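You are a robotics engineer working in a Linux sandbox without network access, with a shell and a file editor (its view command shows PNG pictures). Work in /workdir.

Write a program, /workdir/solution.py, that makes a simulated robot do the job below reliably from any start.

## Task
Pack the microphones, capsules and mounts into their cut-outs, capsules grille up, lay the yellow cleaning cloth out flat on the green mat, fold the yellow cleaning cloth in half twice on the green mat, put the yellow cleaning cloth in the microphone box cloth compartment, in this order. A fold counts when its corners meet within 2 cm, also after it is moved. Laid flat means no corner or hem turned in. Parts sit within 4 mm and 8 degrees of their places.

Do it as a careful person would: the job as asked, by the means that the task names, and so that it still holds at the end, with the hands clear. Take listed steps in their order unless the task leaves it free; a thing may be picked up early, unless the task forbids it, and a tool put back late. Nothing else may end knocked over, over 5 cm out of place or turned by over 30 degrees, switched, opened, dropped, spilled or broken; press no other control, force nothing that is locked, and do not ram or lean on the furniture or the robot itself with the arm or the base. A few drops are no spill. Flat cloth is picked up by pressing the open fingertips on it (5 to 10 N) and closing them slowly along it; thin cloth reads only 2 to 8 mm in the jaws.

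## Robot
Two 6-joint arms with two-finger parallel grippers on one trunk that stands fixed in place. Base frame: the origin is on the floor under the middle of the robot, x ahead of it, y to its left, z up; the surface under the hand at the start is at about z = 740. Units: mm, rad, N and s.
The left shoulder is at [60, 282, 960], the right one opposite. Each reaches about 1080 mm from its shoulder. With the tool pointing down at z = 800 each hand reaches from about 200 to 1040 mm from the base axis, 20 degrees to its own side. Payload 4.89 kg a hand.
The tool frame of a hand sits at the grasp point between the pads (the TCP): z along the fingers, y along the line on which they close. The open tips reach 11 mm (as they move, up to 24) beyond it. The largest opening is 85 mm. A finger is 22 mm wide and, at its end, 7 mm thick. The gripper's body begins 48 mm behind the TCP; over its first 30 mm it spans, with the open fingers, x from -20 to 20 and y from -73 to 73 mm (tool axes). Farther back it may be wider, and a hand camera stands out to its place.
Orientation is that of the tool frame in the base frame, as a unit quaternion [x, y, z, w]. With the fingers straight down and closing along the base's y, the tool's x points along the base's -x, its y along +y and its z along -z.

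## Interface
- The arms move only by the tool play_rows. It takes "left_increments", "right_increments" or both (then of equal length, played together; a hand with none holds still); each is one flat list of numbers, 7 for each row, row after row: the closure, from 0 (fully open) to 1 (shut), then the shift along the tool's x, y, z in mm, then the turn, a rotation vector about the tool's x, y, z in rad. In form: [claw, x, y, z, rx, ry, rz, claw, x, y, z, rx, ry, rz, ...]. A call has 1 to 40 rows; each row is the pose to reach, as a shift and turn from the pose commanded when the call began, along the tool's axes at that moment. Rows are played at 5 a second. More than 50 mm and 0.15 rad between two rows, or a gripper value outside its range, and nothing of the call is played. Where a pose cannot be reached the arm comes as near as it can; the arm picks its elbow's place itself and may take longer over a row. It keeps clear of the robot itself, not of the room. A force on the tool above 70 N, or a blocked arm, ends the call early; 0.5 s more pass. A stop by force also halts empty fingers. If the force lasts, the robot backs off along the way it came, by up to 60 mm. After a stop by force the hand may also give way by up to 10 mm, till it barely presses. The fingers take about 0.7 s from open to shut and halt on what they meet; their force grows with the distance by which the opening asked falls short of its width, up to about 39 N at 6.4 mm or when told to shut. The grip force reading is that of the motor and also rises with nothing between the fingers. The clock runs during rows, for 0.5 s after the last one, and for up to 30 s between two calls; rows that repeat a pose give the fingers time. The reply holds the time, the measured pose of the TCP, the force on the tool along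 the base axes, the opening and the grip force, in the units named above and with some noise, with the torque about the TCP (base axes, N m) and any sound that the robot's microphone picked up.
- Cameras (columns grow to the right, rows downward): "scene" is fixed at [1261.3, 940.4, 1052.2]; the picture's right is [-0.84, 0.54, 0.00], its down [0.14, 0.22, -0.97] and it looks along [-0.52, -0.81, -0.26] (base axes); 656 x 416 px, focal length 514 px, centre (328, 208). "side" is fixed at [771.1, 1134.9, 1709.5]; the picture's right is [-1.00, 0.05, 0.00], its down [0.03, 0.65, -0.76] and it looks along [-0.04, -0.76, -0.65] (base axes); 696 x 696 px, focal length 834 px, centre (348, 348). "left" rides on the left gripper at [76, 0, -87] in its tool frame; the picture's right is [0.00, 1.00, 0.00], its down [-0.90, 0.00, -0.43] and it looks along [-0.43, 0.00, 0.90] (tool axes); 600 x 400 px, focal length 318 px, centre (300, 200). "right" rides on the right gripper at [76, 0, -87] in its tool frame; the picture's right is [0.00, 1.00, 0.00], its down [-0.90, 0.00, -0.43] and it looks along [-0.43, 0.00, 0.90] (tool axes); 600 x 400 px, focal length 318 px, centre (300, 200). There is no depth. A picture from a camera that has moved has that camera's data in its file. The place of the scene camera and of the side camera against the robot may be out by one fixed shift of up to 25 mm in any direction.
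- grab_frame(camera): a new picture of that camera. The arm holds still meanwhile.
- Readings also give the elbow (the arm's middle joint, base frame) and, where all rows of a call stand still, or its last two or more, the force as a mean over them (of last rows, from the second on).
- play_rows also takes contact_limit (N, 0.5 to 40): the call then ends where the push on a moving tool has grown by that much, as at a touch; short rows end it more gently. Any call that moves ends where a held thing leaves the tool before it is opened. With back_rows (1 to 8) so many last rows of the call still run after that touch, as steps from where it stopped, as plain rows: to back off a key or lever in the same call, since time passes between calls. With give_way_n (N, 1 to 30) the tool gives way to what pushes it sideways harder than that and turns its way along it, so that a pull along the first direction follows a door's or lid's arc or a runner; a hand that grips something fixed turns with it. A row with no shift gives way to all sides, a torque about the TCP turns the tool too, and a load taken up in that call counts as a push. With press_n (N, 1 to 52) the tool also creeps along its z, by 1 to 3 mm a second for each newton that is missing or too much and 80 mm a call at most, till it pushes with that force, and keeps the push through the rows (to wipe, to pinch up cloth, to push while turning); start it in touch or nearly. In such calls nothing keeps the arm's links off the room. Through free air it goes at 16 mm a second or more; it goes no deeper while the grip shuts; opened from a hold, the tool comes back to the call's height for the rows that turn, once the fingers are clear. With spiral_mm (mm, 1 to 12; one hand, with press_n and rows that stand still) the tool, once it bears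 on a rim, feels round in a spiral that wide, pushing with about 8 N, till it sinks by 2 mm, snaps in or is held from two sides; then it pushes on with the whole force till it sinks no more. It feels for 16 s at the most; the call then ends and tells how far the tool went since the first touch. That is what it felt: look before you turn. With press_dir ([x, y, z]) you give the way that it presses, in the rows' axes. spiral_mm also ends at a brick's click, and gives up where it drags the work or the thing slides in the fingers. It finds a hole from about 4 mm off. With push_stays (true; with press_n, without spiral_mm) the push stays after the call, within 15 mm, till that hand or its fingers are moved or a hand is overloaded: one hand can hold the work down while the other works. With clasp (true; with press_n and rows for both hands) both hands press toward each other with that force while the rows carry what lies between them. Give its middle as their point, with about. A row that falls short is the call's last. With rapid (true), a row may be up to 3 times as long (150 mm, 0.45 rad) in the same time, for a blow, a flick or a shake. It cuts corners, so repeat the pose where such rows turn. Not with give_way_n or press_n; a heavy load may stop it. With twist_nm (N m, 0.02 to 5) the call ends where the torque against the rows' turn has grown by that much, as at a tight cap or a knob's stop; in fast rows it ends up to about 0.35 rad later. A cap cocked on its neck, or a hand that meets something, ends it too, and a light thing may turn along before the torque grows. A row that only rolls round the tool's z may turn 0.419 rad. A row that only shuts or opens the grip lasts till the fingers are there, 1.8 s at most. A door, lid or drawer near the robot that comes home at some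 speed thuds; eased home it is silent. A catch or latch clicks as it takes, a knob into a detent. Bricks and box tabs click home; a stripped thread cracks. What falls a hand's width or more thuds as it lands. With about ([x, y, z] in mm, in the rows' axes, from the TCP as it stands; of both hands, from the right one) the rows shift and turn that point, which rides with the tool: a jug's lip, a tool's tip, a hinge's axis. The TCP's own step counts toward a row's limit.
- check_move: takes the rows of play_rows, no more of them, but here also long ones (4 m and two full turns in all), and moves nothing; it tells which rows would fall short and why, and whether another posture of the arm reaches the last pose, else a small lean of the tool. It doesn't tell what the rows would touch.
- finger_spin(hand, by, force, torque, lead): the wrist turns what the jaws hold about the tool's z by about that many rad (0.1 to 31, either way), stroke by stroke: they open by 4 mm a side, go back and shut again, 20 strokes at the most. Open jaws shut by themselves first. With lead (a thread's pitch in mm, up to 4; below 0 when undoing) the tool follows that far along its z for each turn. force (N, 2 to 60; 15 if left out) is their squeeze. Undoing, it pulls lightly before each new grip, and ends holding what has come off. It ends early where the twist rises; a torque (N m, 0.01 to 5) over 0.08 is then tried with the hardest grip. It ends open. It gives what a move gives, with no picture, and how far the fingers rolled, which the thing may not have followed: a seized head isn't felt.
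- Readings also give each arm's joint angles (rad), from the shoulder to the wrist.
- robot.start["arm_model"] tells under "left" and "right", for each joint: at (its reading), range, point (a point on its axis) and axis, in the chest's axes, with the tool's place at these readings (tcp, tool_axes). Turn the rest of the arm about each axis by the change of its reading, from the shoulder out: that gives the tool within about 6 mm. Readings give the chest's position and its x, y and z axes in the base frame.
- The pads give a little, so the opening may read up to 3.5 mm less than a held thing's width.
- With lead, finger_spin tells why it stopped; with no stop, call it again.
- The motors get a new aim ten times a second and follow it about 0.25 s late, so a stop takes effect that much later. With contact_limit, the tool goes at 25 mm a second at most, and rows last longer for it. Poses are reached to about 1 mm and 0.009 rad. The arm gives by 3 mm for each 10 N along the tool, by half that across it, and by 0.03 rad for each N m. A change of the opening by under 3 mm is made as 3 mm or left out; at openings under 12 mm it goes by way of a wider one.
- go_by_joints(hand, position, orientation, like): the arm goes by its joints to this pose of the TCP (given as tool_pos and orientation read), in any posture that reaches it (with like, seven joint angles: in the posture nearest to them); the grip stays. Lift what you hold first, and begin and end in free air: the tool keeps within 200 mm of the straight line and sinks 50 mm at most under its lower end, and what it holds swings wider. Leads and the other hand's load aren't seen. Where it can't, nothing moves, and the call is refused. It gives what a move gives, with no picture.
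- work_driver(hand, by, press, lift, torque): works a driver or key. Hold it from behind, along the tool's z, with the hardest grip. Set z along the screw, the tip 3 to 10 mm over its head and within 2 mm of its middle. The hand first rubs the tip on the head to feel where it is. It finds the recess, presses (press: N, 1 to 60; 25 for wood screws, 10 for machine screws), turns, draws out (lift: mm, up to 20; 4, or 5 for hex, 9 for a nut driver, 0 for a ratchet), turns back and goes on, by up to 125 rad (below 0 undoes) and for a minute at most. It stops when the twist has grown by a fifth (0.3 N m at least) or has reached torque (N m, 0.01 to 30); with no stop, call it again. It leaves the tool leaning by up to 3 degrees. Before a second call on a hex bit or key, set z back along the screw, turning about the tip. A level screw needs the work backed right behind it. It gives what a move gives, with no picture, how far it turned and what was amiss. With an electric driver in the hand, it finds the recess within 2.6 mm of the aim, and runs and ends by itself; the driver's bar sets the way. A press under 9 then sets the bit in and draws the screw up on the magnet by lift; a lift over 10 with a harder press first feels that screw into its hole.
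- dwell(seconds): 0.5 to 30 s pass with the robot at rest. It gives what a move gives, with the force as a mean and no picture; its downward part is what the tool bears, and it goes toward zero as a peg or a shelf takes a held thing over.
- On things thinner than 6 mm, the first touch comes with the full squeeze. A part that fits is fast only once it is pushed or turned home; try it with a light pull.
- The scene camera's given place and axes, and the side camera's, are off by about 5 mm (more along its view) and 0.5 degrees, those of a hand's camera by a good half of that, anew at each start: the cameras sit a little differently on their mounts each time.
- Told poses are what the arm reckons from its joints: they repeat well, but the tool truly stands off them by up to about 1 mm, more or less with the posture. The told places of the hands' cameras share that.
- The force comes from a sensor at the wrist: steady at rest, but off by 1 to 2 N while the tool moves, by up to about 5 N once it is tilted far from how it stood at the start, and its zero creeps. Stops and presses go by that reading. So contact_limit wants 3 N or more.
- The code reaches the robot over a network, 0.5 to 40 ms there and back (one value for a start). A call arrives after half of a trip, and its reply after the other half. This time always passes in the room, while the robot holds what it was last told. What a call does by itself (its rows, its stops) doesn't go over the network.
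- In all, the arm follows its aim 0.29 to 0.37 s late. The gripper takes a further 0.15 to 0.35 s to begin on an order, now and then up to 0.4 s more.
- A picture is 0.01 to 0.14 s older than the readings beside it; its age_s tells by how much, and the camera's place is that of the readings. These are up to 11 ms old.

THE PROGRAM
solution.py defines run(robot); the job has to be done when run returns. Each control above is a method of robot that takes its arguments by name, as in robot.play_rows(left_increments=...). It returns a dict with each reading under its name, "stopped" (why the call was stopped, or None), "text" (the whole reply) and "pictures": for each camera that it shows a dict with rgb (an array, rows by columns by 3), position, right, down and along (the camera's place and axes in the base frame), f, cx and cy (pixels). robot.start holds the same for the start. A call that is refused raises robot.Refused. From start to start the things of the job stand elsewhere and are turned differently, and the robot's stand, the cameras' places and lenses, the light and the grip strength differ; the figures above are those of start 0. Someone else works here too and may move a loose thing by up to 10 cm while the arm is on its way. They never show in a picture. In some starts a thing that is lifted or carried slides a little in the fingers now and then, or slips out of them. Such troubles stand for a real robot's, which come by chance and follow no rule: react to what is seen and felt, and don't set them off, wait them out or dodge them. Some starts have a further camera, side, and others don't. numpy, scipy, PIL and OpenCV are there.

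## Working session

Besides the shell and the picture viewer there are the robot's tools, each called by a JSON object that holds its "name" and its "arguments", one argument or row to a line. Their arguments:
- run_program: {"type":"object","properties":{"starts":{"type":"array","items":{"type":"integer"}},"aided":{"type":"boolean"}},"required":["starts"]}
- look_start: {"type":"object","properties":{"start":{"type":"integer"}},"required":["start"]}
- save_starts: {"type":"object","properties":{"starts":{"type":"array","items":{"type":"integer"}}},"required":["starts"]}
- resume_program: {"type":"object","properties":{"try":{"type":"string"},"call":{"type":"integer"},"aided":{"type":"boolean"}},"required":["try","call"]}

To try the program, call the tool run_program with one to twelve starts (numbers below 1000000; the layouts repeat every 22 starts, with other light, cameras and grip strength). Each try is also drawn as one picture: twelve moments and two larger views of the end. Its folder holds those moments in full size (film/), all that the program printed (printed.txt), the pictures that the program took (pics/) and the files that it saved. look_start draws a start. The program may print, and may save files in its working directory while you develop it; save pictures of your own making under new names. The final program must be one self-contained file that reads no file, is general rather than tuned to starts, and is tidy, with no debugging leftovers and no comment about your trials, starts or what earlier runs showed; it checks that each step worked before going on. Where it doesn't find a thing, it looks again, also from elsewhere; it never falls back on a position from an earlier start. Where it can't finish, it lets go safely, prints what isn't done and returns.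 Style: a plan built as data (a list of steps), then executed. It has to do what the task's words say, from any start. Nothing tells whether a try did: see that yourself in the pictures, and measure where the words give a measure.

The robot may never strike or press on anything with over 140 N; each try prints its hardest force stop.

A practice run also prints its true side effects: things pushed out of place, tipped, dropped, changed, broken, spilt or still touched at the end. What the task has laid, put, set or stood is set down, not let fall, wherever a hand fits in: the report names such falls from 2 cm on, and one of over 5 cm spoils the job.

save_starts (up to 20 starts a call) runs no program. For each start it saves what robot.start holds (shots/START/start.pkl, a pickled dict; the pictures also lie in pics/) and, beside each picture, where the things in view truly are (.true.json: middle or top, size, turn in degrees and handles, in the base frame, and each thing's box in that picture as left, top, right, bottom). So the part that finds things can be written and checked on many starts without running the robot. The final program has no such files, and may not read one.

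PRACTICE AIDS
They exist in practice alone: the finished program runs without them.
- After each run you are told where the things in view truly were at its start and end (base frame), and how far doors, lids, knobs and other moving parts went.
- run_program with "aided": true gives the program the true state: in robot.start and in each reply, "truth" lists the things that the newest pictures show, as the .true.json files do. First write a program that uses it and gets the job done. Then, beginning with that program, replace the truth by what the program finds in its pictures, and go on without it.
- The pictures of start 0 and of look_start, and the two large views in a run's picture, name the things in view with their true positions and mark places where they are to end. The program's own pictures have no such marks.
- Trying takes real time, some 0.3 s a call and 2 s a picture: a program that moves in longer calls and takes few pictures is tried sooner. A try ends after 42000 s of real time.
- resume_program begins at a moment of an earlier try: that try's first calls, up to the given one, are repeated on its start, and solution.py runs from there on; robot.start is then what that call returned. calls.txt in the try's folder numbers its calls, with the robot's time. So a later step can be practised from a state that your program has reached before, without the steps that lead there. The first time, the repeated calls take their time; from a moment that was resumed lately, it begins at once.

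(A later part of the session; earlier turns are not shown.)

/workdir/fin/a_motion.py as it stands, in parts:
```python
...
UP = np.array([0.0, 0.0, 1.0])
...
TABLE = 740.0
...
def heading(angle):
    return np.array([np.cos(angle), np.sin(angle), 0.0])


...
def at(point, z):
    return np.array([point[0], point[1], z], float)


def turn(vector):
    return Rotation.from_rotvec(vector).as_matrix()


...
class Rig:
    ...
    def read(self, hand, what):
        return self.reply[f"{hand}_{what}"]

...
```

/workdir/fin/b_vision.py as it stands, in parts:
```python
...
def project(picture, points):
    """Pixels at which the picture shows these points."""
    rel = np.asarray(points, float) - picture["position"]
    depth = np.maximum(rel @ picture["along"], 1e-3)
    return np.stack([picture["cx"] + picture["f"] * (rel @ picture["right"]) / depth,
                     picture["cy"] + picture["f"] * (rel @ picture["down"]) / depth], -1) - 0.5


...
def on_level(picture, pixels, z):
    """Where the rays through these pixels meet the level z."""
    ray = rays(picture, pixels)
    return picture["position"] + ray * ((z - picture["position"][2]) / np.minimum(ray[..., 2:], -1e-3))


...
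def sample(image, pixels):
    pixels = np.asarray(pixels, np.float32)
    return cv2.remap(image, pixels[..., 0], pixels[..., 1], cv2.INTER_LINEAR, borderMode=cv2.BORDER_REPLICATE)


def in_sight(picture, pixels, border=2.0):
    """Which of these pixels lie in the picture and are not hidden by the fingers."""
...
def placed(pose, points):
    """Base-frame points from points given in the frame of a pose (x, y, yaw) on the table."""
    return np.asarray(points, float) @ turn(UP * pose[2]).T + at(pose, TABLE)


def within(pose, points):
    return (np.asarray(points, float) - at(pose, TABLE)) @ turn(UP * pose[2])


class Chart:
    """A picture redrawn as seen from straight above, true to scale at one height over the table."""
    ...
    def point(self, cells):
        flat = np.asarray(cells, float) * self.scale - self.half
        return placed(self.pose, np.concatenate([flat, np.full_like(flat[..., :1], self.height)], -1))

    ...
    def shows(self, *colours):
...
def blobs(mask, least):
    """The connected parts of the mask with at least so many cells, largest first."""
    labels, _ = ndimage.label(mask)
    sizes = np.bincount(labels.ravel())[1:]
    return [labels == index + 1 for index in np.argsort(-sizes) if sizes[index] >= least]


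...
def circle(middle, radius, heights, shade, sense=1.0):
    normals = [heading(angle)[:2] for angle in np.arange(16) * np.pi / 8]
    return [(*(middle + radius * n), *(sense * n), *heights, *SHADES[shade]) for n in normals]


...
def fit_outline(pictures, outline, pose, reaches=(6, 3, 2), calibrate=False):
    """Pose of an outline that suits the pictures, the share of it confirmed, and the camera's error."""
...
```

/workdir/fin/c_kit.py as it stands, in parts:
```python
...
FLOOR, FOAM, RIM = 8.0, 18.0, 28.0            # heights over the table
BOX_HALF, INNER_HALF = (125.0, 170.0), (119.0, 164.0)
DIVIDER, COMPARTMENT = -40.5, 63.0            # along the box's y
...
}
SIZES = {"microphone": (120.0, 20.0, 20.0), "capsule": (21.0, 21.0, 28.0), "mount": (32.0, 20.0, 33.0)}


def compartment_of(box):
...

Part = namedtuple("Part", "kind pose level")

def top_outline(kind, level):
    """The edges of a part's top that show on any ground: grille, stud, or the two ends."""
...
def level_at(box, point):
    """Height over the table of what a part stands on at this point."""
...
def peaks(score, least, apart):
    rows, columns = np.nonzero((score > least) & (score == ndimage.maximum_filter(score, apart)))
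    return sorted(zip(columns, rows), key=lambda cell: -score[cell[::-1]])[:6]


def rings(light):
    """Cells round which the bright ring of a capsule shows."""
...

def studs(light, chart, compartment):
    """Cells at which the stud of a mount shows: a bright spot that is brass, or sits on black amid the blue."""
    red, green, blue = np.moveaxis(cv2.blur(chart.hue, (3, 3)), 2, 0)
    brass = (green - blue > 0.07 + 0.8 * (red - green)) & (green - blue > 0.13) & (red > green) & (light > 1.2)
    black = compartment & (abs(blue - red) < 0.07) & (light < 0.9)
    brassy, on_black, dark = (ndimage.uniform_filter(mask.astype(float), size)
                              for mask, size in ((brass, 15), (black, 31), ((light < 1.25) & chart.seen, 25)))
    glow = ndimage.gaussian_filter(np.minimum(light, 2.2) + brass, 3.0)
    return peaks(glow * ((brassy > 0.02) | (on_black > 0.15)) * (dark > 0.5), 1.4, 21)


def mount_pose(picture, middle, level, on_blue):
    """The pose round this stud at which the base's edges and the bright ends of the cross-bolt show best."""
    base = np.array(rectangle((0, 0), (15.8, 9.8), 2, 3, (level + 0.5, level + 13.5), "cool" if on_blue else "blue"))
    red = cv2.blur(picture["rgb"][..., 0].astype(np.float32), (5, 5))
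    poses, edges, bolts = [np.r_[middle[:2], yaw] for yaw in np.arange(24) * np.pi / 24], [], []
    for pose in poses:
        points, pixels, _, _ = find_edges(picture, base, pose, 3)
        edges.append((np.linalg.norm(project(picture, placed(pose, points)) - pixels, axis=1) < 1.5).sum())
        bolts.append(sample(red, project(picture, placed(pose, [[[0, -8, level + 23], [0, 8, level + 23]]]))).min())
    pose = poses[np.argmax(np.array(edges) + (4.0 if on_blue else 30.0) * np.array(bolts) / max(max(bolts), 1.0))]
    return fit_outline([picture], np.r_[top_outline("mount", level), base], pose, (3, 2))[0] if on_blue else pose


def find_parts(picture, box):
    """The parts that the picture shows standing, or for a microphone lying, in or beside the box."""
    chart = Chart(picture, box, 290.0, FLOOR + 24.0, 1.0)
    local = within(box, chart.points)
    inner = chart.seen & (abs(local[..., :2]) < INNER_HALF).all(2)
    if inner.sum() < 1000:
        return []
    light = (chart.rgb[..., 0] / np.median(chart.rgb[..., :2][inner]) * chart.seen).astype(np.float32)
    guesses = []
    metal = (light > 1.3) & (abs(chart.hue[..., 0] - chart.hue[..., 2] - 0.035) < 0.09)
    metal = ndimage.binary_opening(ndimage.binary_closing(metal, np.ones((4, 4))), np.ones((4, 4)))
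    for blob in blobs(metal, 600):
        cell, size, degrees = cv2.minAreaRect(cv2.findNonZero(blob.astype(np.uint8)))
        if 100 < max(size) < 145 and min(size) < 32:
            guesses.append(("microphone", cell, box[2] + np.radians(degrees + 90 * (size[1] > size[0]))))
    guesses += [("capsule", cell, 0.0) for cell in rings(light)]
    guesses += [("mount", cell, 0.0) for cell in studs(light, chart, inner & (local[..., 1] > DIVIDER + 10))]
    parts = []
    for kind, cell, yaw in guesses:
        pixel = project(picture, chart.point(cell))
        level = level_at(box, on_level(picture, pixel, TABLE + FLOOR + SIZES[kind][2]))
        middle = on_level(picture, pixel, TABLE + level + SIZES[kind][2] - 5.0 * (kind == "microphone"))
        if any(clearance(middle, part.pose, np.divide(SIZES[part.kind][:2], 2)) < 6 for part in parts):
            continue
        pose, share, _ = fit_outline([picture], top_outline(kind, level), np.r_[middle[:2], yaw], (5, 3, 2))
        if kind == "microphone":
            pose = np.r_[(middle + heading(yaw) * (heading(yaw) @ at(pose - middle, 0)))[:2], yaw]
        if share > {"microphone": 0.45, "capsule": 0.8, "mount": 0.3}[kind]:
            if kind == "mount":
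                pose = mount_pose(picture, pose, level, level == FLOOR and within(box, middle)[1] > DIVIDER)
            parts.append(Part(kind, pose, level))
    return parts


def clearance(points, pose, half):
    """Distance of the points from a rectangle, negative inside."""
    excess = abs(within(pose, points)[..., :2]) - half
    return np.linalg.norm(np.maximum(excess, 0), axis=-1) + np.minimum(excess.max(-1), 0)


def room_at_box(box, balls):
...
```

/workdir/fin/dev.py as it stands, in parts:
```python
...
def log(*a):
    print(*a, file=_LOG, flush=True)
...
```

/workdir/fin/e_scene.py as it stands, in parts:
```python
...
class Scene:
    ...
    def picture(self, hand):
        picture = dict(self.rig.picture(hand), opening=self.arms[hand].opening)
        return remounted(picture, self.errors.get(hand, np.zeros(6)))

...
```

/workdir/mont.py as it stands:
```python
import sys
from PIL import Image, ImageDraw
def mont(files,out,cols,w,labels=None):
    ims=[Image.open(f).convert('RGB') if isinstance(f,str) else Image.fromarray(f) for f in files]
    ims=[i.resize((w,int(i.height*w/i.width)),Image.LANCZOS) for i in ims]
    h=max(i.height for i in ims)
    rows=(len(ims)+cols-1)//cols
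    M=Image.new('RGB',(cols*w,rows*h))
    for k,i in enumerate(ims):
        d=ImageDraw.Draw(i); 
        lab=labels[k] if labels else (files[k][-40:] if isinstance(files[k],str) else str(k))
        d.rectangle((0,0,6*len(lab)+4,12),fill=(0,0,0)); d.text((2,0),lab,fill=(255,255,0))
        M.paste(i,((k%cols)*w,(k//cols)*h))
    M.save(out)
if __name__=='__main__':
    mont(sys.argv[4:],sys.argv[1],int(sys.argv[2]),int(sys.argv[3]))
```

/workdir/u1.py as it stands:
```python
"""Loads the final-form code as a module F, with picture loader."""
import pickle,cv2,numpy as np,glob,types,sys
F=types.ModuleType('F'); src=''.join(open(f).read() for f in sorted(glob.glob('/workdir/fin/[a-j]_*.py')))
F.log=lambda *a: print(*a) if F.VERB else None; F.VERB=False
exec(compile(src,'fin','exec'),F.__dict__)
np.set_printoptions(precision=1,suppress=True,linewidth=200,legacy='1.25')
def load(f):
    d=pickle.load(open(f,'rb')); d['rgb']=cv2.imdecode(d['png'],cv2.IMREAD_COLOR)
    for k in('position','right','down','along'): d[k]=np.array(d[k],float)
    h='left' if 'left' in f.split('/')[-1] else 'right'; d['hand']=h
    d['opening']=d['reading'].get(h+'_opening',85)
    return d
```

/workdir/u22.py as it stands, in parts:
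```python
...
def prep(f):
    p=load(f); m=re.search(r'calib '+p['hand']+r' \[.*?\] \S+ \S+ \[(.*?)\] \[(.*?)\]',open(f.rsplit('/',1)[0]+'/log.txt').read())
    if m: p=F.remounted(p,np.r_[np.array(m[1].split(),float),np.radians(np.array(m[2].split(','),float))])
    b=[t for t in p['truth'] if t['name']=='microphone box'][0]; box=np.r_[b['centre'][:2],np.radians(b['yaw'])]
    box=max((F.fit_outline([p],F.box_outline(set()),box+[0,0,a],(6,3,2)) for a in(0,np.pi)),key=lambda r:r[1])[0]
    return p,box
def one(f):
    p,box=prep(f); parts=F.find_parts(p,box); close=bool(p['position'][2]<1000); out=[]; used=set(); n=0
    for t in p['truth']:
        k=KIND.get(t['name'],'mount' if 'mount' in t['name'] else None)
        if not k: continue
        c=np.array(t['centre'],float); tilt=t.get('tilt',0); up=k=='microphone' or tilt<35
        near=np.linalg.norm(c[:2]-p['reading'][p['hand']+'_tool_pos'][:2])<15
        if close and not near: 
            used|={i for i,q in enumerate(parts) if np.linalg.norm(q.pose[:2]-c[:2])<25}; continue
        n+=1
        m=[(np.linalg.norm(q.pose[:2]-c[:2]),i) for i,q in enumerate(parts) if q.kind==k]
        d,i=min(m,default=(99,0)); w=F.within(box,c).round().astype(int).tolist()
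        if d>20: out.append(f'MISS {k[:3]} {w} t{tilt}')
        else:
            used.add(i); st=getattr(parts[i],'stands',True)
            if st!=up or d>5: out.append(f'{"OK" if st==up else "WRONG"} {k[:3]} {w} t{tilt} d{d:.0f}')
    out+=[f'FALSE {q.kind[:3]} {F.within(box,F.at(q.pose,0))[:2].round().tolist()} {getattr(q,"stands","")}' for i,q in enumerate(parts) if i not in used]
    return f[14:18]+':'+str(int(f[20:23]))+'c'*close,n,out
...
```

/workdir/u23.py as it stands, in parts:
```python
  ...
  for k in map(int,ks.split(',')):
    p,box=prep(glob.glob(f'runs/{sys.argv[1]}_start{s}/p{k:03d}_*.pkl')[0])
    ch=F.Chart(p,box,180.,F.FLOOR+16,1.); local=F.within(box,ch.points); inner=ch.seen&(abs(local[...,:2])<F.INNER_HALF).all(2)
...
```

View /workdir/v/a.jpg

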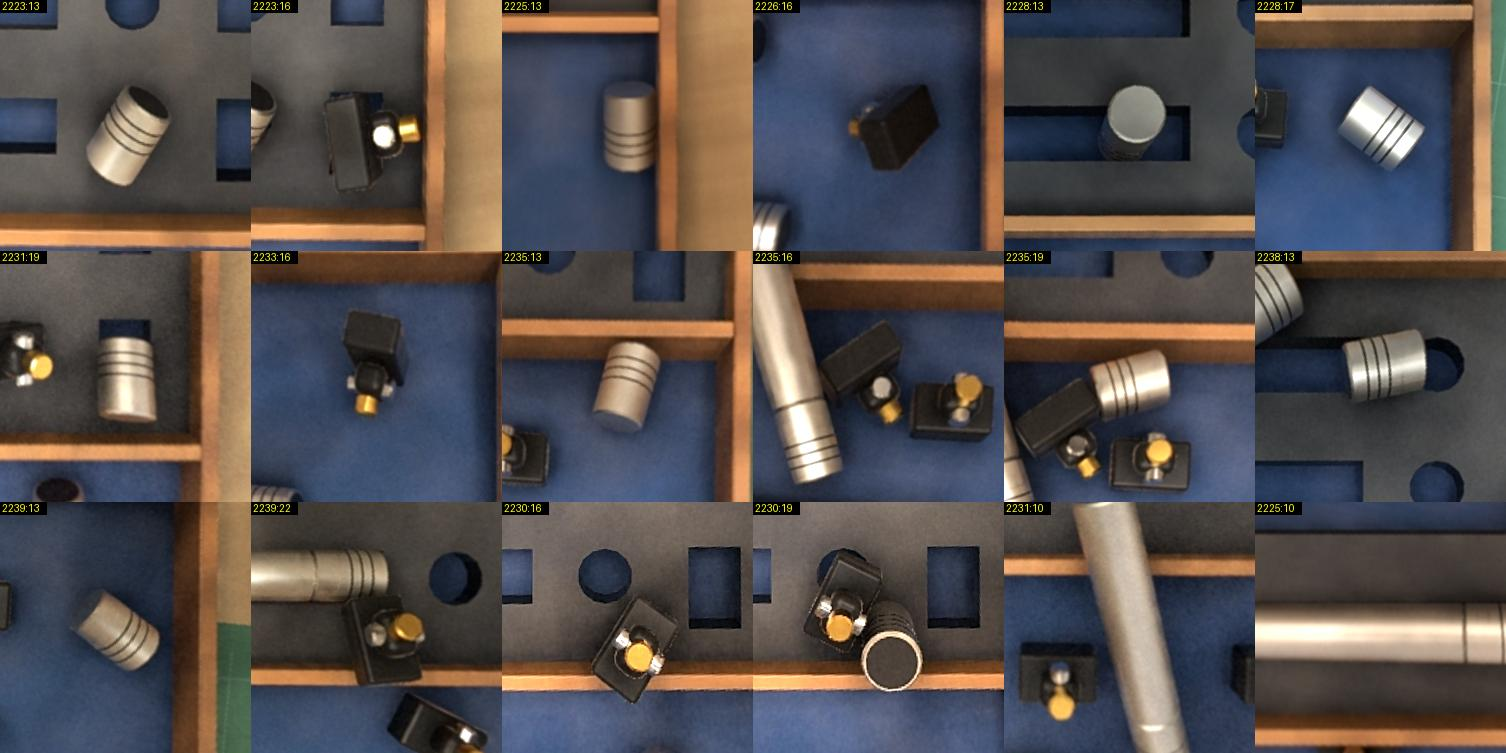

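```bash
cd /workdir && cp -r fin old/fin_ctx13 && cat > /tmp/edit1.py <<'EOF'
import re
s=open('/workdir/fin/c_kit.py').read()
a=s.index('def mount_pose('); b=s.index('def clearance(')
new='''def bars(light):
    """Cells and directions at which the bright bar of a microphone shows."""
    grid, yaws = np.dstack(np.meshgrid(*[np.arange(-70, 71)] * 2)), np.arange(60) * np.pi / 60
    bright, scores = np.clip(light - 1.0, 0.0, 0.8), []
    for yaw in yaws:
        x, y = np.moveaxis(abs(grid @ turn(UP * yaw)[:2, :2]), 2, 0)
        body, beside, beyond = (x < 59) & (y < 8), (x < 59) & (abs(y - 13) < 2), (abs(x - 63) < 3) & (y < 8)
        scores.append(cv2.filter2D(bright, -1, np.float32(body / body.sum() - beside / beside.sum() - 0.2 * beyond / beyond.sum())))
    return [(cell, yaws[np.argmax([score[cell[::-1]] for score in scores])]) for cell in peaks(np.max(scores, axis=0), 0.2, 15)]


def fallen_capsule(picture, middle, level):
    """The capsule round this point as it lies, with its grooves toward the grille; without grooves, it stands on its grille."""
    chart = Chart(picture, np.r_[middle[:2], 0.0], 26.0, level + 17.0, 0.5)
    light = chart.rgb[..., 0] / np.percentile(chart.rgb[42:63, 42:63, 0], 60)
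    lines, metal = cv2.morphologyEx(light, cv2.MORPH_BLACKHAT, np.ones((7, 7))), np.clip(2 * light - 0.6, 0, 1)
    grid, fits = np.dstack(np.meshgrid(*[np.arange(-40, 41) * chart.scale] * 2)), []
    for yaw in np.radians(np.arange(0, 360, 5)):
        x, y = np.moveaxis(grid @ turn(UP * yaw)[:2, :2], 2, 0)
        beyond = np.maximum(abs(x) - 14, abs(y) - 10.5)
        grooves = (abs(x[..., None] - GROOVES).min(2) < 0.7) & (abs(y) < 7)
        ruled, shaped = (cv2.matchTemplate(np.float32(image), np.float32(more / more.sum() - less / less.sum()), cv2.TM_CCORR) for image, more, less in (
            (lines, grooves, (beyond < -3) & ~grooves), (metal, beyond < 0, abs(beyond - 2) < 2)))
        _, top, _, cell = cv2.minMaxLoc(2 * ruled + shaped)
        fits.append((top, ruled[cell[::-1]], *chart.point(np.add(cell, 40))[:2], yaw))
    _, ruled, *pose = max(fits)
    log("capsule?", np.round(max(fits)[:2], 2).tolist())
    if ruled > 0.06:
        pose[:2] = on_level(picture, project(picture, at(pose, TABLE + chart.height)), TABLE + level + 14)[:2]
        return Part("capsule", np.array(pose), level, (28.0, 21.0, 21.0), False)
    bottom = np.array(circle((0, 0), 10.2, (level + 28.0,) * 2, "less red"))
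    return Part("capsule", fit_outline([picture], bottom, np.r_[middle[:2], 0.0])[0], level, SIZES["capsule"], False)


def fallen_mount(picture, pixel, level):
    """The mount whose stud is at this pixel, if the dark outline of its base shows best for one that lies; else None."""
    corners = np.array(list(itertools.product((-16, 16), (-10, 10), (-31, -17))), float)
    blue, fits = cv2.blur(picture["rgb"][..., 2].astype(np.float32), (2, 2)) + 1, []
    for tilt, roll, yaw in itertools.product((0.0, 0.4, np.pi / 2, 2.05), (0.0, np.pi / 2), np.arange(36) * np.pi / 18):
        offsets = corners @ (turn(UP * yaw) @ turn([0, tilt, 0]) @ turn(UP * roll)).T
        base = on_level(picture, pixel, TABLE + level - offsets[:, 2].min()) + offsets
        hull = cv2.convexHull(np.float32(project(picture, base)))[:, 0]
        rim = np.linspace(hull, np.roll(hull, 1, 0), 6, endpoint=False) - hull.mean(0)
        inside, outside = (sample(blue, hull.mean(0) + share * rim) for share in (0.8, 1.2))
        lengths = np.linalg.norm(hull - np.roll(hull, 1, 0), axis=1)
        darker = np.average(np.clip(1 - inside / outside, -0.1, 0.35).mean(0), weights=lengths)
        fits.append((darker + 0.03 * (tilt < 1), tilt, roll, *(base.mean(0) + 9.5 * heading(yaw))[:2], yaw))
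    _, tilt, roll, *pose = max(fits)
    log("mount?", round(max(f[0] for f in fits if f[1] < 1), 2), round(max(f[0] for f in fits if f[1] > 1), 2), tilt, roll)
    return Part("mount", np.array(pose), level, (33.0, 32.0, 20.0) if roll else (33.0, 20.0, 32.0), False) if tilt > 1 else None


'''+s[a:s.index('def find_parts(')]+'''def find_parts(picture, box):
    """The parts that the picture shows in or beside the box."""
    chart = Chart(picture, box, 230.0, FLOOR + 24.0, 1.0)
    local = within(box, chart.points)
    inner = chart.seen & (abs(local[..., :2]) < INNER_HALF).all(2)
    if inner.sum() < 1000:
        return []
    light = (chart.rgb[..., 0] / np.median(chart.rgb[..., :2][inner]) * chart.seen).astype(np.float32)
    grey = abs(chart.hue[..., 0] - chart.hue[..., 2] - 0.035) < 0.09
    foam = inner & grey & (local[..., 1] < DIVIDER)
    metal = np.float32(light * grey / max(np.median(light[foam]) if foam.any() else 0.0, 1.0))
    solid = ndimage.binary_opening(ndimage.binary_closing(metal > 1.4, np.ones((4, 4))), np.ones((9, 9)))
    guesses = [("microphone", cell, box[2] + yaw) for cell, yaw in bars(metal)] + [("capsule", cell, 0.0) for cell in rings(light)]
    guesses += [("mount", cell, 0.0) for cell in studs(light, chart, inner & (local[..., 1] > DIVIDER + 10))]
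    parts = []

    def place(cell, height):
        pixel = project(picture, chart.point(cell))
        level = level_at(box, on_level(picture, pixel, TABLE + FLOOR + height))
        return pixel, level, on_level(picture, pixel, TABLE + level + height)

    for kind, cell, yaw in guesses:
        pixel, level, middle = place(cell, SIZES[kind][2] - 5.0 * (kind == "microphone"))
        if any(clearance(middle, part.pose, np.divide(part.size[:2], 2)) < 3 for part in parts):
            continue
        pose, share, _ = fit_outline([picture], top_outline(kind, level), np.r_[middle[:2], yaw], (5, 3, 2))
        fallen = kind == "mount" and fallen_mount(picture, pixel, level)
        if kind == "microphone":
            pose = np.r_[(middle + heading(yaw) * (heading(yaw) @ at(pose - middle, 0)))[:2], yaw]
        if fallen:
            parts.append(fallen)
        elif share > {"microphone": 0.45, "capsule": 0.8, "mount": 0.3}[kind]:
            if kind == "mount":
                pose = mount_pose(picture, pose, level, level == FLOOR and within(box, middle)[1] > DIVIDER)
            parts.append(Part(kind, pose, level, SIZES[kind], True))
    for part in parts:
        solid &= clearance(chart.points, part.pose, np.divide(part.size[:2], 2)) > 6 * (part.kind != "mount")
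    for blob in blobs(ndimage.binary_opening(solid & inner, np.ones((9, 9))), 220):
        if blob.sum() < 1000:
            _, level, middle = place(np.argwhere(blob).mean(0)[::-1], 17.0)
            parts.append(fallen_capsule(picture, middle, level))
    return parts


'''
s=s[:a]+new+s[b:]
s=s.replace('Part = namedtuple("Part", "kind pose level")','Part = namedtuple("Part", "kind pose level size stands")        # the yaw of one that has fallen points to its top')
s=s.replace('''"mount": (32.0, 20.0, 33.0)}
''','''"mount": (32.0, 20.0, 33.0)}
GROOVES = (1.0, 4.5, 8.5)                     # from a capsule's middle toward its grille
''')
open('/workdir/fin/c_kit.py','w').write(s)
EOF
python3 /tmp/edit1.py; time OMP_NUM_THREADS=1 python3 u22.py 041 2>&1 | cut -c1-200 | tail -90; python3 - <<'EOF'
from u1 import *
p=load('runs/041_start2223/p016_left.pkl')
for t in p['truth']:
    if 'micro' in t['name'] or 'mount' in t['name']: print(t)
EOF
```

```text
2223:8 MISS mou [-55, 6, 24] t0
2223:11 MISS cap [79, 114, 22] t0
2223:12 MISS cap [45, -82, 28] t88; FALSE mic [52.0, -96.0] True
2223:13c OK cap [45, -82, 28] t88 d9
2223:14 FALSE mic [67.0, -121.0] True
2223:15 MISS mou [99, -79, 26] t79; FALSE mic [54.0, -101.0] True
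2223:16c MISS mou [99, -78, 26] t79
2223:17 WRONG mou [100, -79, 26] t79 d8
2223:18 MISS mou [100, -79, 26] t79
2225:8 MISS mou [-56, 9, 24] t0
2225:9 MISS mou [-53, -26, 24] t0
2225:10c MISS mic [-41, -79, 24] t85
2225:11 MISS cap [77, 118, 22] t0
2225:13c FALSE cap [-1.0, -81.0] False
2225:14 OK mic [-41, -78, 24] t85 d5
2225:15 MISS mou [79, -67, 34] t0
2225:16c FALSE cap [18.0, 64.0] False
2225:17 OK cap [106, 4, 18] t90 d5; FALSE mic [26.0, -80.0] True
2225:19 OK cap [105, 4, 18] t90 d6; FALSE mic [25.0, -78.0] True
2226:8 MISS mou [-56, 8, 24] t0
2226:11 MISS cap [76, 116, 22] t0
2226:15 MISS mou [75, 18, 20] t121
2226:16c MISS mou [75, 18, 20] t121
2226:20 OK mic [-41, 9, 30] t101 d8; MISS mou [-65, 17, 24] t0
2226:21c MISS mic [-40, 8, 30] t101
2228:9 FALSE mic [32.0, 185.0] True; FALSE mic [52.0, 242.0] True
2228:11 MISS mou [30, -6, 24] t0; FALSE mic [96.0, 189.0] True
2228:13c OK cap [-10, -80, 22] t180 d7
2228:14 FALSE mic [53.0, 186.0] True; FALSE mic [52.0, 226.0] True
2228:15 FALSE mic [-173.0, -6.0] True
2228:17c FALSE cap [18.0, 63.0] False
2228:19 FALSE mic [-173.0, -5.0] True
2230:8 MISS mou [-56, 8, 24] t0
2230:9 MISS mou [-56, -25, 24] t0
2230:11 MISS cap [76, 115, 22] t0
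2230:13c FALSE cap [19.0, 63.0] False
2230:15 OK mou [57, -59, 40] t19 d7
2230:16c FALSE cap [17.0, 29.0] False
2230:17 OK mou [57, -60, 40] t19 d6
2230:18 MISS mou [45, -72, 34] t0
2230:19c MISS cap [63, -58, 32] t0
2231:8 MISS mou [-56, 8, 24] t0
2231:10c MISS mic [-34, -14, 33] t104; FALSE mic [18.0, 64.0] True; FALSE cap [-57.0, 56.0] False
2231:12 MISS mou [-62, 7, 24] t0
2231:13c FALSE cap [-21.0, 30.0] False
2231:14 MISS cap [78, 59, 22] t0; MISS cap [64, -5, 19] t90; FALSE mic [70.0, 12.0] True
2231:15 FALSE mic [76.0, 37.0] True
2231:17 FALSE mic [69.0, 13.0] True
2231:18 MISS cap [90, -66, 24] t119; WRONG mou [46, -78, 30] t31 d4; FALSE mic [74.0, -28.0] True
2231:19c MISS cap [89, -67, 24] t119
2231:20 OK cap [89, -66, 24] t119 d8
2231:21 OK cap [89, -66, 24] t119 d6
2231:23 MISS mou [45, -78, 30] t31; FALSE mic [60.0, -30.0] True
2231:24 FALSE mic [61.0, -27.0] True
2231:25c MISS mic [-39, -87, 29] t90
2233:11 MISS cap [78, 115, 22] t0
2233:17 MISS mic [2, 140, 19] t90; MISS mou [67, 8, 24] t90; FALSE cap [-48.0, 142.0] False
2233:20c FALSE cap [70.0, -91.0] False
2233:22 OK mou [5, -80, 30] t29 d8
2233:23c OK mic [-38, -71, 28] t90 d8
2235:8 MISS mou [30, 8, 24] t0
2235:9 OK mic [-37, -23, 34] t106 d6
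2235:10c MISS mic [-37, -23, 34] t106; FALSE mic [-22.0, 16.0] True
2235:11 MISS cap [78, 59, 22] t0; MISS cap [79, 117, 22] t0; FALSE mic [81.0, 70.0] True
2235:12 MISS cap [78, -20, 19] t90; WRONG mou [-62, 8, 24] t0 d9; FALSE mic [55.0, 18.0] True
2235:13c MISS cap [78, -20, 19] t90
2235:15 WRONG mou [0, 0, 18] t90 d9; OK mic [-39, -18, 33] t105 d6
2235:17 WRONG mou [0, 1, 18] t90 d3
2235:18 MISS cap [108, -11, 18] t90; MISS cap [23, -22, 19] t90; FALSE mic [55.0, -21.0] True
2235:19c MISS cap [22, -22, 19] t90; FALSE mic [54.0, -18.0] True
2235:21 OK mou [86, -124, 34] t0 d6
2235:23 OK cap [108, -11, 18] t90 d7; MISS mou [0, 1, 18] t90
2238:11 MISS mic [-63, -121, 29] t90; FALSE cap [-104.0, -93.0] False
2238:12 MISS cap [23, -123, 28] t90; FALSE mic [-23.0, -123.0] True
2238:17 FALSE cap [-96.0, -95.0] False
2238:22c FALSE mic [-23.0, -120.0] True; FALSE cap [-98.0, -94.0] False
2239:10c FALSE cap [-76.0, 52.0] False
2239:23 OK mou [10, -60, 40] t22 d5
2239:24 OK mou [10, -60, 40] t23 d6
Counter({'n': 696, 'MISS': 115, 'FALSE': 52, 'OK': 23, 'WRONG': 11})
{'name': 'microphone box', 'centre': [725.0, 58.0, 754.0], 'size': [250.0, 340.0, 28.0], 'yaw': -124.0, 'tilt': 0, 'foot_top_z': [740.0, 768.0]}
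{'name': 'pencil microphone', 'centre': [788.0, 46.0, 759.0], 'size': [20.0, 20.0, 120.0], 'yaw': -30.0, 'tilt': 90, 'foot_top_z': [748.0, 769.0]}
{'name': 'microphone capsule', 'centre': [633.0, 65.0, 768.0], 'size': [21.0, 21.0, 28.0], 'yaw': -96.0, 'tilt': 88, 'foot_top_z': [753.0, 783.0]}
{'name': 'swivel mount', 'centre': [762.0, 100.0, 764.0], 'size': [20.0, 32.0, 33.0], 'yaw': -38.0, 'tilt': 0, 'foot_top_z': [748.0, 781.0]}
{'name': 'pencil microphone', 'centre': [823.0, 22.0, 759.0], 'size': [20.0, 20.0, 120.0], 'yaw': 145.0, 'tilt': 90, 'foot_top_z': [746.0, 771.0]}
{'name': 'microphone capsule', 'centre': [778.0, -71.0, 762.0], 'size': [21.0, 21.0, 28.0], 'yaw': 56.0, 'tilt': 0, 'foot_top_z': [748.0, 776.0]}
{'name': 'swivel mount', 'centre': [606.0, 18.0, 766.0], 'size': [20.0, 32.0, 33.0], 'yaw': -77.0, 'tilt': 79, 'foot_top_z': [748.0, 783.0]}
{'name': 'microphone box cloth compartment', 'top': [777.0, 23.0, 748.0], 'size': [234.0, 198.0], 'yaw': -124.0}
real	1m18.168s
user	2m28.834s
sys	0m4.568s
```

```bash
cd /workdir && cat > u24.py <<'EOF'
"""u24.py RUN cols s:p,p  draws detections on box charts"""
from u22 import *
ims=[];labs=[]
for a in sys.argv[3:]:
  s,ks=a.split(':')
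  for k in map(int,ks.split(',')):
    p,box=prep(glob.glob(f'runs/{sys.argv[1]}_start{s}/p{k:03d}_*.pkl')[0])
    F.VERB=True; print(s,k); parts=F.find_parts(p,box); F.VERB=False
    ch=F.Chart(p,box,180.,F.FLOOR+22,.8); im=np.clip(ch.rgb*1.3,0,255).astype(np.uint8)
    for q in parts:
        h=np.array(q.size[:2])/2; pts=F.placed(q.pose,[(h[0],-h[1],0),(h[0]+(0 if q.stands else 6),0,0),(h[0],h[1],0),(-h[0],h[1],0),(-h[0],-h[1],0)]); pts[:,2]=740+q.level+14
        pts=F.on_level(p,F.project(p,pts),740+30)
        cv2.polylines(im,[ch.cell(pts).round().astype(np.int32)],True,(0,255,0) if q.stands else (255,0,0),1)
    im=im[:,60:-60].copy(); cv2.putText(im,f'{s}:{k}',(2,14),0,.5,(255,255,0)); ims.append(im)
c=int(sys.argv[2]); ims+= [0*ims[0]]*(-len(ims)%c)
cv2.imwrite('v/a.jpg',np.vstack([np.hstack(ims[i:i+c]) for i in range(0,len(ims),c)])[...,::-1])
EOF
python3 u24.py 041 5 2223:8,12,13,15,16 2225:10,15 2226:15,16,21 2230:18,19 2231:10,19 2235:15
```

```text
2223 8
mount? 0.31 0.06 0.0 1.5707963267948966
2223 12
mount? 0.3 0.08 0.0 1.5707963267948966
2223 13
mount? 0.34 0.35 1.5707963267948966 1.5707963267948966
capsule? [0.47, 0.17]
capsule? [1.14, 0.22]
2223 15
2223 16
mount? 0.25 0.19 0.4 0.0
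capsule? [1.07, 0.22]
2225 10
mount? 0.32 0.24 0.0 1.5707963267948966
2225 15
capsule? [0.84, 0.13]
2226 15
mount? 0.31 0.3 0.4 1.5707963267948966
2226 16
2226 21
mount? 0.23 0.17 0.4 1.5707963267948966
mount? 0.17 0.25 2.05 0.0
2230 18
2230 19
mount? 0.29 0.24 0.4 0.0
capsule? [1.23, 0.35]
2231 10
mount? 0.35 0.31 0.0 1.5707963267948966
mount? 0.38 0.28 0.0 1.5707963267948966
capsule? [0.54, 0.0]
2231 19
mount? 0.3 0.27 0.4 0.0
2235 15
mount? 0.26 0.18 0.0 1.5707963267948966
mount? 0.21 0.2 0.4 0.0
```

View /workdir/v/a.jpg

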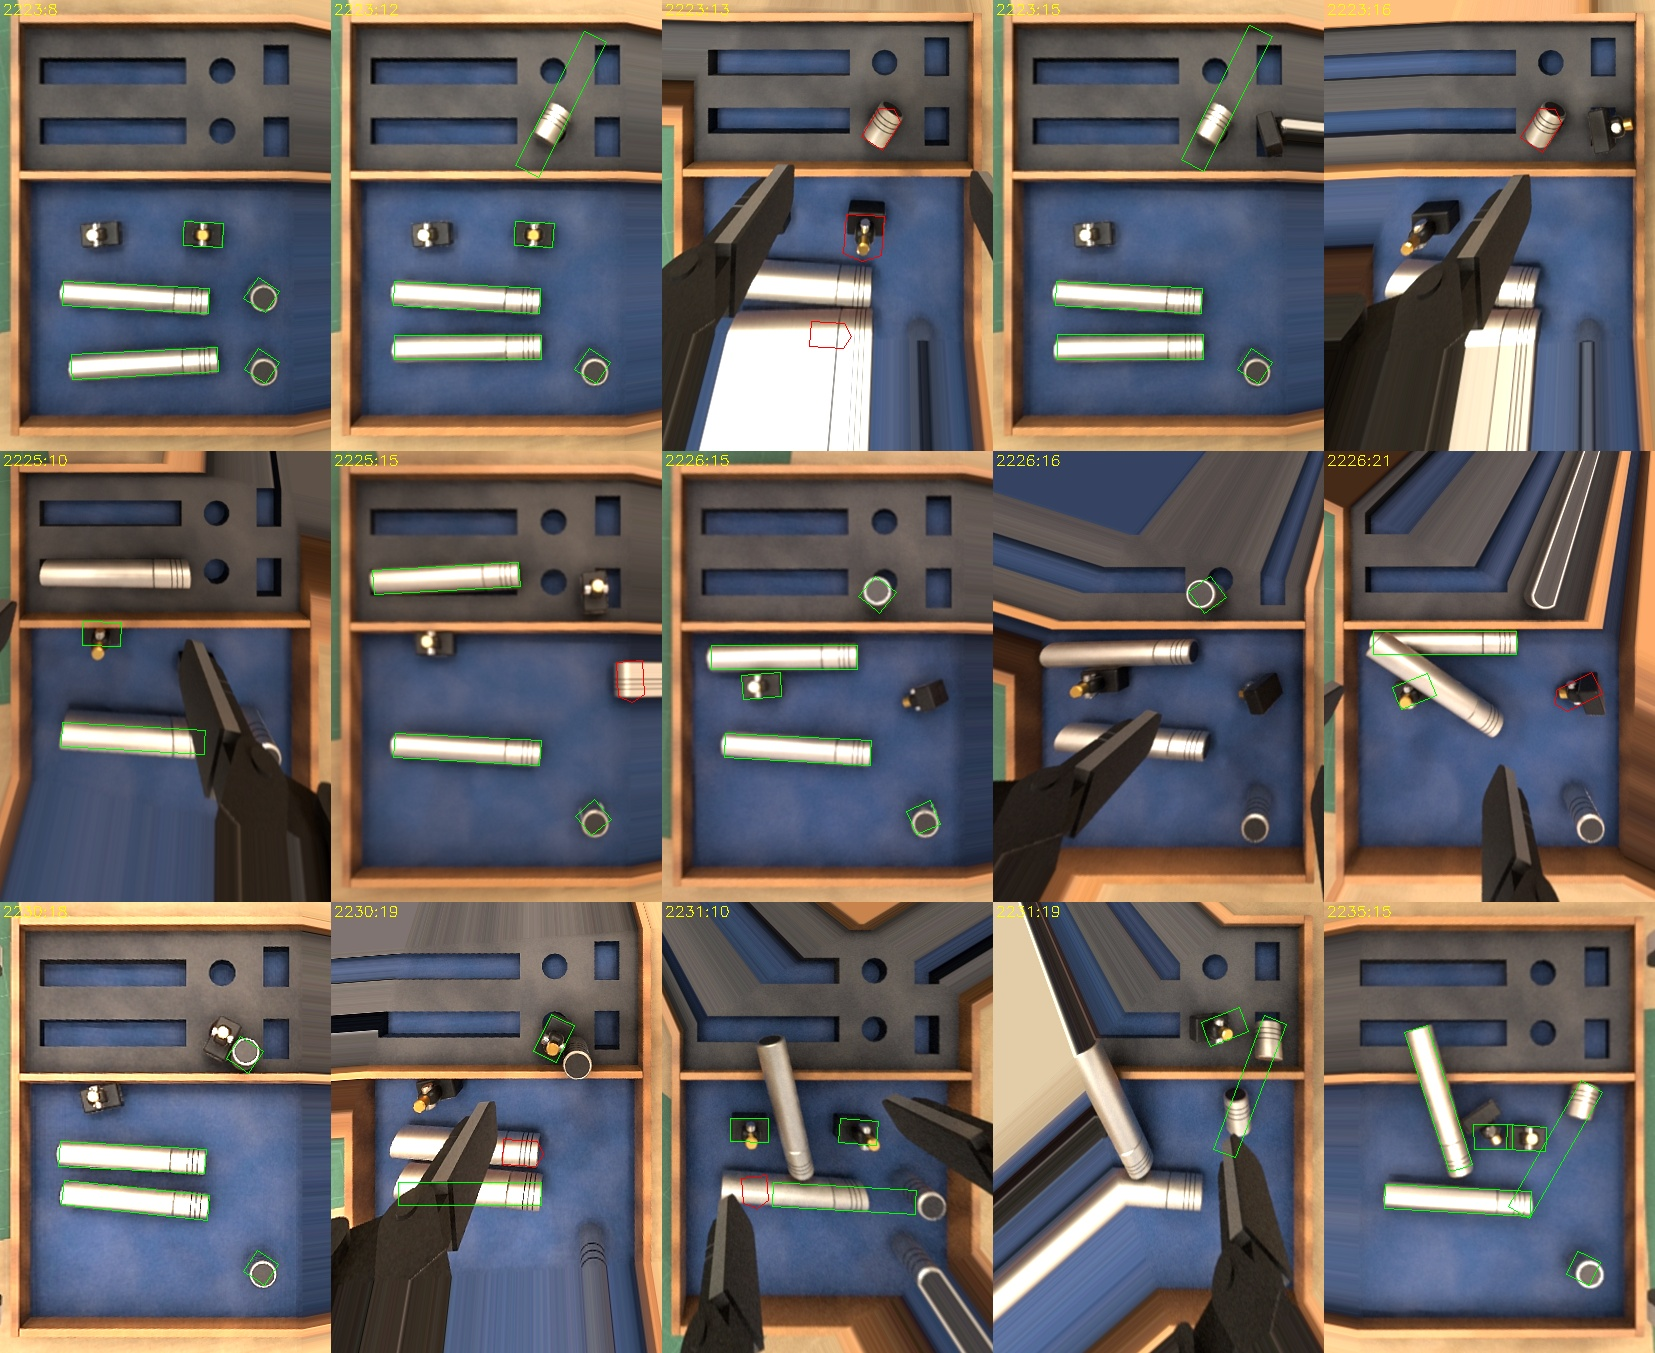

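```bash
cd /workdir && cat > /tmp/edit2.py <<'EOF'
s=open('/workdir/fin/c_kit.py').read()
a=s.index('def studs('); b=s.index('def clearance(')
mp=s[s.index('def mount_pose('):s.index('def find_parts(')]
fc=s[s.index('def fallen_capsule('):s.index('def mount_pose(')]
new='''def bars(metal):
    """Cells and directions at which the metal has the shape of a microphone."""
    grid, yaws, scores = np.dstack(np.meshgrid(*[np.arange(-33, 34) * 2.0] * 2)), np.arange(36) * np.pi / 36, []
    for yaw in yaws:
        x, y = np.moveaxis(abs(grid @ turn(UP * yaw)[:2, :2]), 2, 0)
        body, beside = (x < 60) & (y < 7), (x < 60) & (abs(y - 14) < 2)
        scores.append(cv2.filter2D(np.float32(metal[::2, ::2]), -1, np.float32(body / body.sum() - 0.5 * beside / beside.sum())))
    cells = np.argwhere(metal)[:, ::-1]
    for peak in peaks(np.max(scores, axis=0), 0.6, 9):
        local = (cells - np.multiply(peak, 2)) @ turn(UP * yaws[np.argmax([score[peak[::-1]] for score in scores])])[:2, :2]
        cell, size, degrees = cv2.minAreaRect(np.float32(cells[(abs(local) < (68, 14)).all(1)]))
        yield cell, np.radians(degrees + 90 * (size[1] > size[0]))


def studs(chart, light, metal, inner):
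    """Cells at which the stud of a mount shows: a bright spot on dark ground that is brass, or gleams in the box."""
    red, green, blue = np.moveaxis(cv2.blur(chart.hue, (3, 3)), 2, 0)
    brass = (green - blue > 0.07 + 0.8 * (red - green)) & (green - blue > 0.13) & (red > green) & (light > 1.2)
    glow = ndimage.gaussian_filter(np.minimum(light, 2.2) * (brass | inner & (red - blue < 0.15) & (light > 1.4)) + 1.5 * brass, 3.0)
    dark = ndimage.uniform_filter(np.float32(chart.seen & (light < 1.25)), 25)
    return peaks(glow * (dark > 0.5) * ~metal, 0.9, 21)


'''+mp+'''def find_parts(picture, box):
    """The parts that the picture shows in or beside the box; metal that is nothing else is a fallen capsule."""
    chart = Chart(picture, box, 290.0, FLOOR + 24.0, 1.0)
    local = within(box, chart.points)
    inner = chart.seen & (abs(local[..., :2]) < INNER_HALF).all(2)
    if inner.sum() < 1000:
        return []
    grey, foam = abs(chart.hue[..., 0] - chart.hue[..., 2] - 0.04) < 0.1, inner & (local[..., 1] < DIVIDER)
    light = np.float32(chart.rgb[..., 0] / np.median(chart.rgb[..., :2][inner]) * chart.seen)
    if (foam & grey).any():
        light[foam] /= max(np.median(light[foam & grey]), 1.0)
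    metal = ndimage.binary_opening(ndimage.binary_closing(grey & (light > 1.3), np.ones((4, 4))), np.ones((4, 4)))
    wide, parts = ndimage.binary_opening(metal, np.hypot(*np.mgrid[-7:8, -7:8]) < 7.5), []

    def guesses():
        yield from (("microphone", cell, box[2] + yaw, True) for cell, yaw in bars(metal))
        yield from (("capsule", cell, 0.0, True) for cell in rings(light))
        apart = [clearance(chart.points, part.pose, np.divide(part.size[:2], 2)) > 3 for part in parts]
        for blob in blobs(ndimage.binary_opening(np.all([wide, inner] + apart, axis=0), np.ones((9, 9))), 200):
            yield "capsule", np.argwhere(blob).mean(0)[::-1], 0.0, False
        yield from (("mount", cell, 0.0, True) for cell in studs(chart, light, ndimage.binary_dilation(wide, iterations=4), inner))

    for kind, cell, yaw, stands in guesses():
        pixel, height = project(picture, chart.point(cell)), SIZES[kind][2] if stands and kind != "microphone" else 15.0
        level = level_at(box, on_level(picture, pixel, TABLE + FLOOR + height))
        middle = on_level(picture, pixel, TABLE + level + height)
        if any(clearance(middle, part.pose, np.divide(part.size[:2], 2)) < 6 for part in parts):
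            continue
        pose, share, _ = fit_outline([picture], top_outline(kind, level), np.r_[middle[:2], yaw], (5, 3, 2))
        if kind == "microphone":
            pose = np.r_[(middle + (share > 0.45) * heading(yaw) * (heading(yaw) @ at(pose - middle, 0)))[:2], yaw]
        elif kind == "mount":
            pose = mount_pose(picture, pose if share > 0.3 else middle, level, level == FLOOR and within(box, middle)[1] > DIVIDER)
        elif not stands:
            pose = np.r_[middle[:2], yaw]
        elif share < 0.8:
            continue
        parts.append(Part(kind, pose, level, SIZES[kind], stands))
    return parts


'''+fc
s=s[:a]+new+s[b:]
s=s.replace('''def fallen_capsule(picture, middle, level):
    """The capsule round this point as it lies, with its grooves toward the grille; without grooves, it stands on its grille."""
''','''def examine_capsule(picture, part):
    """How a fallen capsule lies: its grooves are toward the grille, and without any in sight it stands on its grille."""
    middle, level = part.pose, part.level
''')
s=s.replace('''def fallen_mount(picture, pixel, level):
    """The mount whose stud is at this pixel, if the dark outline of its base shows best for one that lies; else None."""
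''','''def examine_mount(picture, part):
    """Whether a mount stands or how it lies, by the attitude about its stud in which its dark base shows best."""
    pixel, level = project(picture, at(part.pose, TABLE + part.level + SIZES["mount"][2])), part.level
''').replace('False) if tilt > 1 else None','False) if tilt > 1 else part')
open('/workdir/fin/c_kit.py','w').write(s)
u=open('/workdir/u22.py').read()
u=u.replace("out=[]; used=set(); n=0","out=[]; used=set(); n=0\n    parts=[examine(p,q) if close and np.linalg.norm(q.pose[:2]-p['reading'][p['hand']+'_tool_pos'][:2])<30 else q for q in parts]")
u=u.replace("def one(f):","def examine(p,q):\n    return F.examine_mount(p,q) if q.kind=='mount' else q if q.stands else F.examine_capsule(p,q)\ndef one(f):")
u=u.replace("if st!=up or d>5:","if not close and k=='mount' and not up: continue\n            if st!=up or d>5:")
u=u.replace("if i not in used]","if i not in used and (not close or np.linalg.norm(q.pose[:2]-p['reading'][p['hand']+'_tool_pos'][:2])<40)]")
u=u.replace("        n+=1\n","        if not F.in_sight(p,F.project(p,c[None]+[0,0,10]),14).all(): used|={i for i,q in enumerate(parts) if np.linalg.norm(q.pose[:2]-c[:2])<25}; continue\n        n+=1\n")
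open('/workdir/u22.py','w').write(u)
u=open('/workdir/u24.py').read()
u=u.replace("parts=F.find_parts(p,box);","parts=[examine(p,q) if p['position'][2]<1000 and np.linalg.norm(q.pose[:2]-p['reading'][p['hand']+'_tool_pos'][:2])<(90 if p['position'][2]>935 else 30) else q for q in F.find_parts(p,box)];")
open('/workdir/u24.py','w').write(u)
EOF
python3 /tmp/edit2.py; time OMP_NUM_THREADS=1 python3 u22.py 041 2>&1 | cut -c1-200 | tail -70
```

```text
2225:8 FALSE mic [-115.0, -246.0] True; FALSE mic [-201.0, -112.0] True
2225:9 FALSE mic [-241.0, 56.0] True; FALSE mic [-239.0, -116.0] True
2225:11 FALSE mic [-234.0, -229.0] True
2225:12 FALSE mic [-118.0, -270.0] True
2225:13c MISS cap [106, 3, 18] t90; FALSE mou [115.0, 7.0] False
2225:17 OK mic [-42, -78, 24] t85 d5; FALSE mic [-234.0, -231.0] True
2225:19 FALSE mic [-209.0, -285.0] True
2226:8 FALSE mic [-239.0, -115.0] True
2226:9 FALSE mic [-213.0, -114.0] True
2226:11 FALSE mic [-104.0, -208.0] True; FALSE mic [-210.0, -181.0] True
2226:15 MISS mou [75, 18, 20] t121
2226:16c MISS mou [75, 18, 20] t121
2226:17 FALSE mic [-232.0, 112.0] True
2226:19 FALSE mic [-228.0, 115.0] True; FALSE mic [-224.0, -20.0] True
2226:21c OK mic [-40, 8, 30] t101 d7
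2228:8 FALSE mic [57.0, 186.0] True
2228:9 FALSE mic [18.0, 186.0] True
2228:15 FALSE mic [72.0, 184.0] True
2228:20 FALSE mic [-40.0, -192.0] True
2228:21c OK mic [60, 107, 28] t90 d5
2230:8 FALSE mic [-241.0, 104.0] True
2230:9 FALSE mic [-235.0, 103.0] True
2230:11 FALSE mic [-209.0, -188.0] True
2230:14 FALSE mic [-239.0, -113.0] True
2230:15 OK mou [57, -59, 40] t19 d7
2230:17 OK mou [57, -60, 40] t19 d6; FALSE mic [-210.0, -189.0] True
2230:19c MISS cap [63, -58, 32] t0
2230:21 FALSE mic [-165.0, -69.0] True
2231:8 FALSE mic [-71.0, 218.0] True
2231:9 FALSE mic [-69.0, 217.0] True
2231:10c OK mic [-34, -14, 33] t104 d16
2231:11 FALSE mic [-155.0, 208.0] True; FALSE mic [-239.0, 240.0] True
2231:14 FALSE mic [-72.0, 221.0] True
2231:17 FALSE mic [-240.0, 240.0] True
2231:18 OK cap [90, -66, 24] t119 d6; OK mou [46, -78, 30] t31 d6
2231:20 OK cap [89, -66, 24] t119 d5
2231:21 MISS cap [89, -66, 24] t119; FALSE mou [79.0, -74.0] True
2231:23 OK mou [45, -78, 30] t31 d7; FALSE mic [-162.0, 211.0] True
2233:11 FALSE mic [164.0, -211.0] True; FALSE mic [240.0, -240.0] True; FALSE cap [-45.0, 145.0] False
2233:19 FALSE cap [62.0, -108.0] False
2233:22 OK mic [-38, -71, 28] t90 d7; MISS mou [5, -80, 30] t29
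2233:23c OK mic [-38, -71, 28] t90 d9
2235:8 FALSE mic [204.0, 108.0] True
2235:9 OK mic [-37, -23, 34] t106 d6
2235:10c OK mic [-37, -23, 34] t106 d11
2235:11 FALSE mic [210.0, 192.0] True; FALSE mic [237.0, 60.0] True
2235:12 FALSE mic [214.0, 109.0] True
2235:13c FALSE mou [65.0, -22.0] False
2235:16c OK mou [0, 0, 18] t90 d18
2235:17 FALSE mic [239.0, 58.0] True
2235:20 MISS mou [0, 0, 18] t90; FALSE mic [212.0, 111.0] True
2235:21 OK mou [86, -124, 34] t0 d6
2235:23 FALSE mic [241.0, 55.0] True
2238:8 FALSE mic [17.0, 251.0] True; FALSE mic [-46.0, 188.0] True
2238:9 FALSE mic [9.0, 251.0] True
2238:11 FALSE mic [-149.0, 200.0] True; FALSE mic [239.0, 246.0] True; FALSE mou [-103.0, -83.0] True
2238:12 FALSE mic [218.0, 113.0] True
2238:14 FALSE mic [223.0, 112.0] True
2238:17 FALSE mic [-155.0, 201.0] True; FALSE mic [228.0, 56.0] True
2238:18 FALSE mic [2.0, 190.0] True
2238:23 FALSE mic [-68.0, 186.0] True
2239:8 FALSE mic [118.0, 241.0] True; FALSE mic [-41.0, 273.0] True
2239:11 FALSE mic [143.0, 291.0] True
2239:14 FALSE mic [119.0, 261.0] True; FALSE mic [58.0, 291.0] True
2239:17 FALSE mic [-42.0, 245.0] True
2239:18 FALSE mic [119.0, 250.0] True
2239:21 MISS mou [10, -61, 40] t22; FALSE mic [120.0, 253.0] True
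2239:22c MISS mou [9, -60, 40] t22
2239:23 FALSE mic [149.0, 253.0] True
Counter({'n': 667, 'FALSE': 141, 'OK': 23, 'MISS': 16, 'WRONG': 1})
real	0m58.085s
user	1m52.145s
sys	0m2.165s
```

```bash
cd /workdir && cat runs/03[3-9]_start*/log.txt | grep "seated? microphone" | awk '{print $(NF-1)}' | sort -n | uniq -c | tr '\n' ';'; echo; cat runs/039_start*/log.txt | grep -A8 "^grasp" | grep -oE "o[0-9.]+ g[0-9.]+" | awk -F'[o g]+' '$3>15{print $2}' | sort -n | uniq -c | tr '\n' ';'; echo
```

```text
     13 0.5;      2 0.58;      6 0.67;     10 0.75;     13 0.83;     14 0.92;     52 1.0;
      4 0.0;      8 11.8;      8 11.9;     40 12.0;     16 12.2;      8 20.3;     57 20.4;     50 20.5;     28 20.8;     21 20.9;
```

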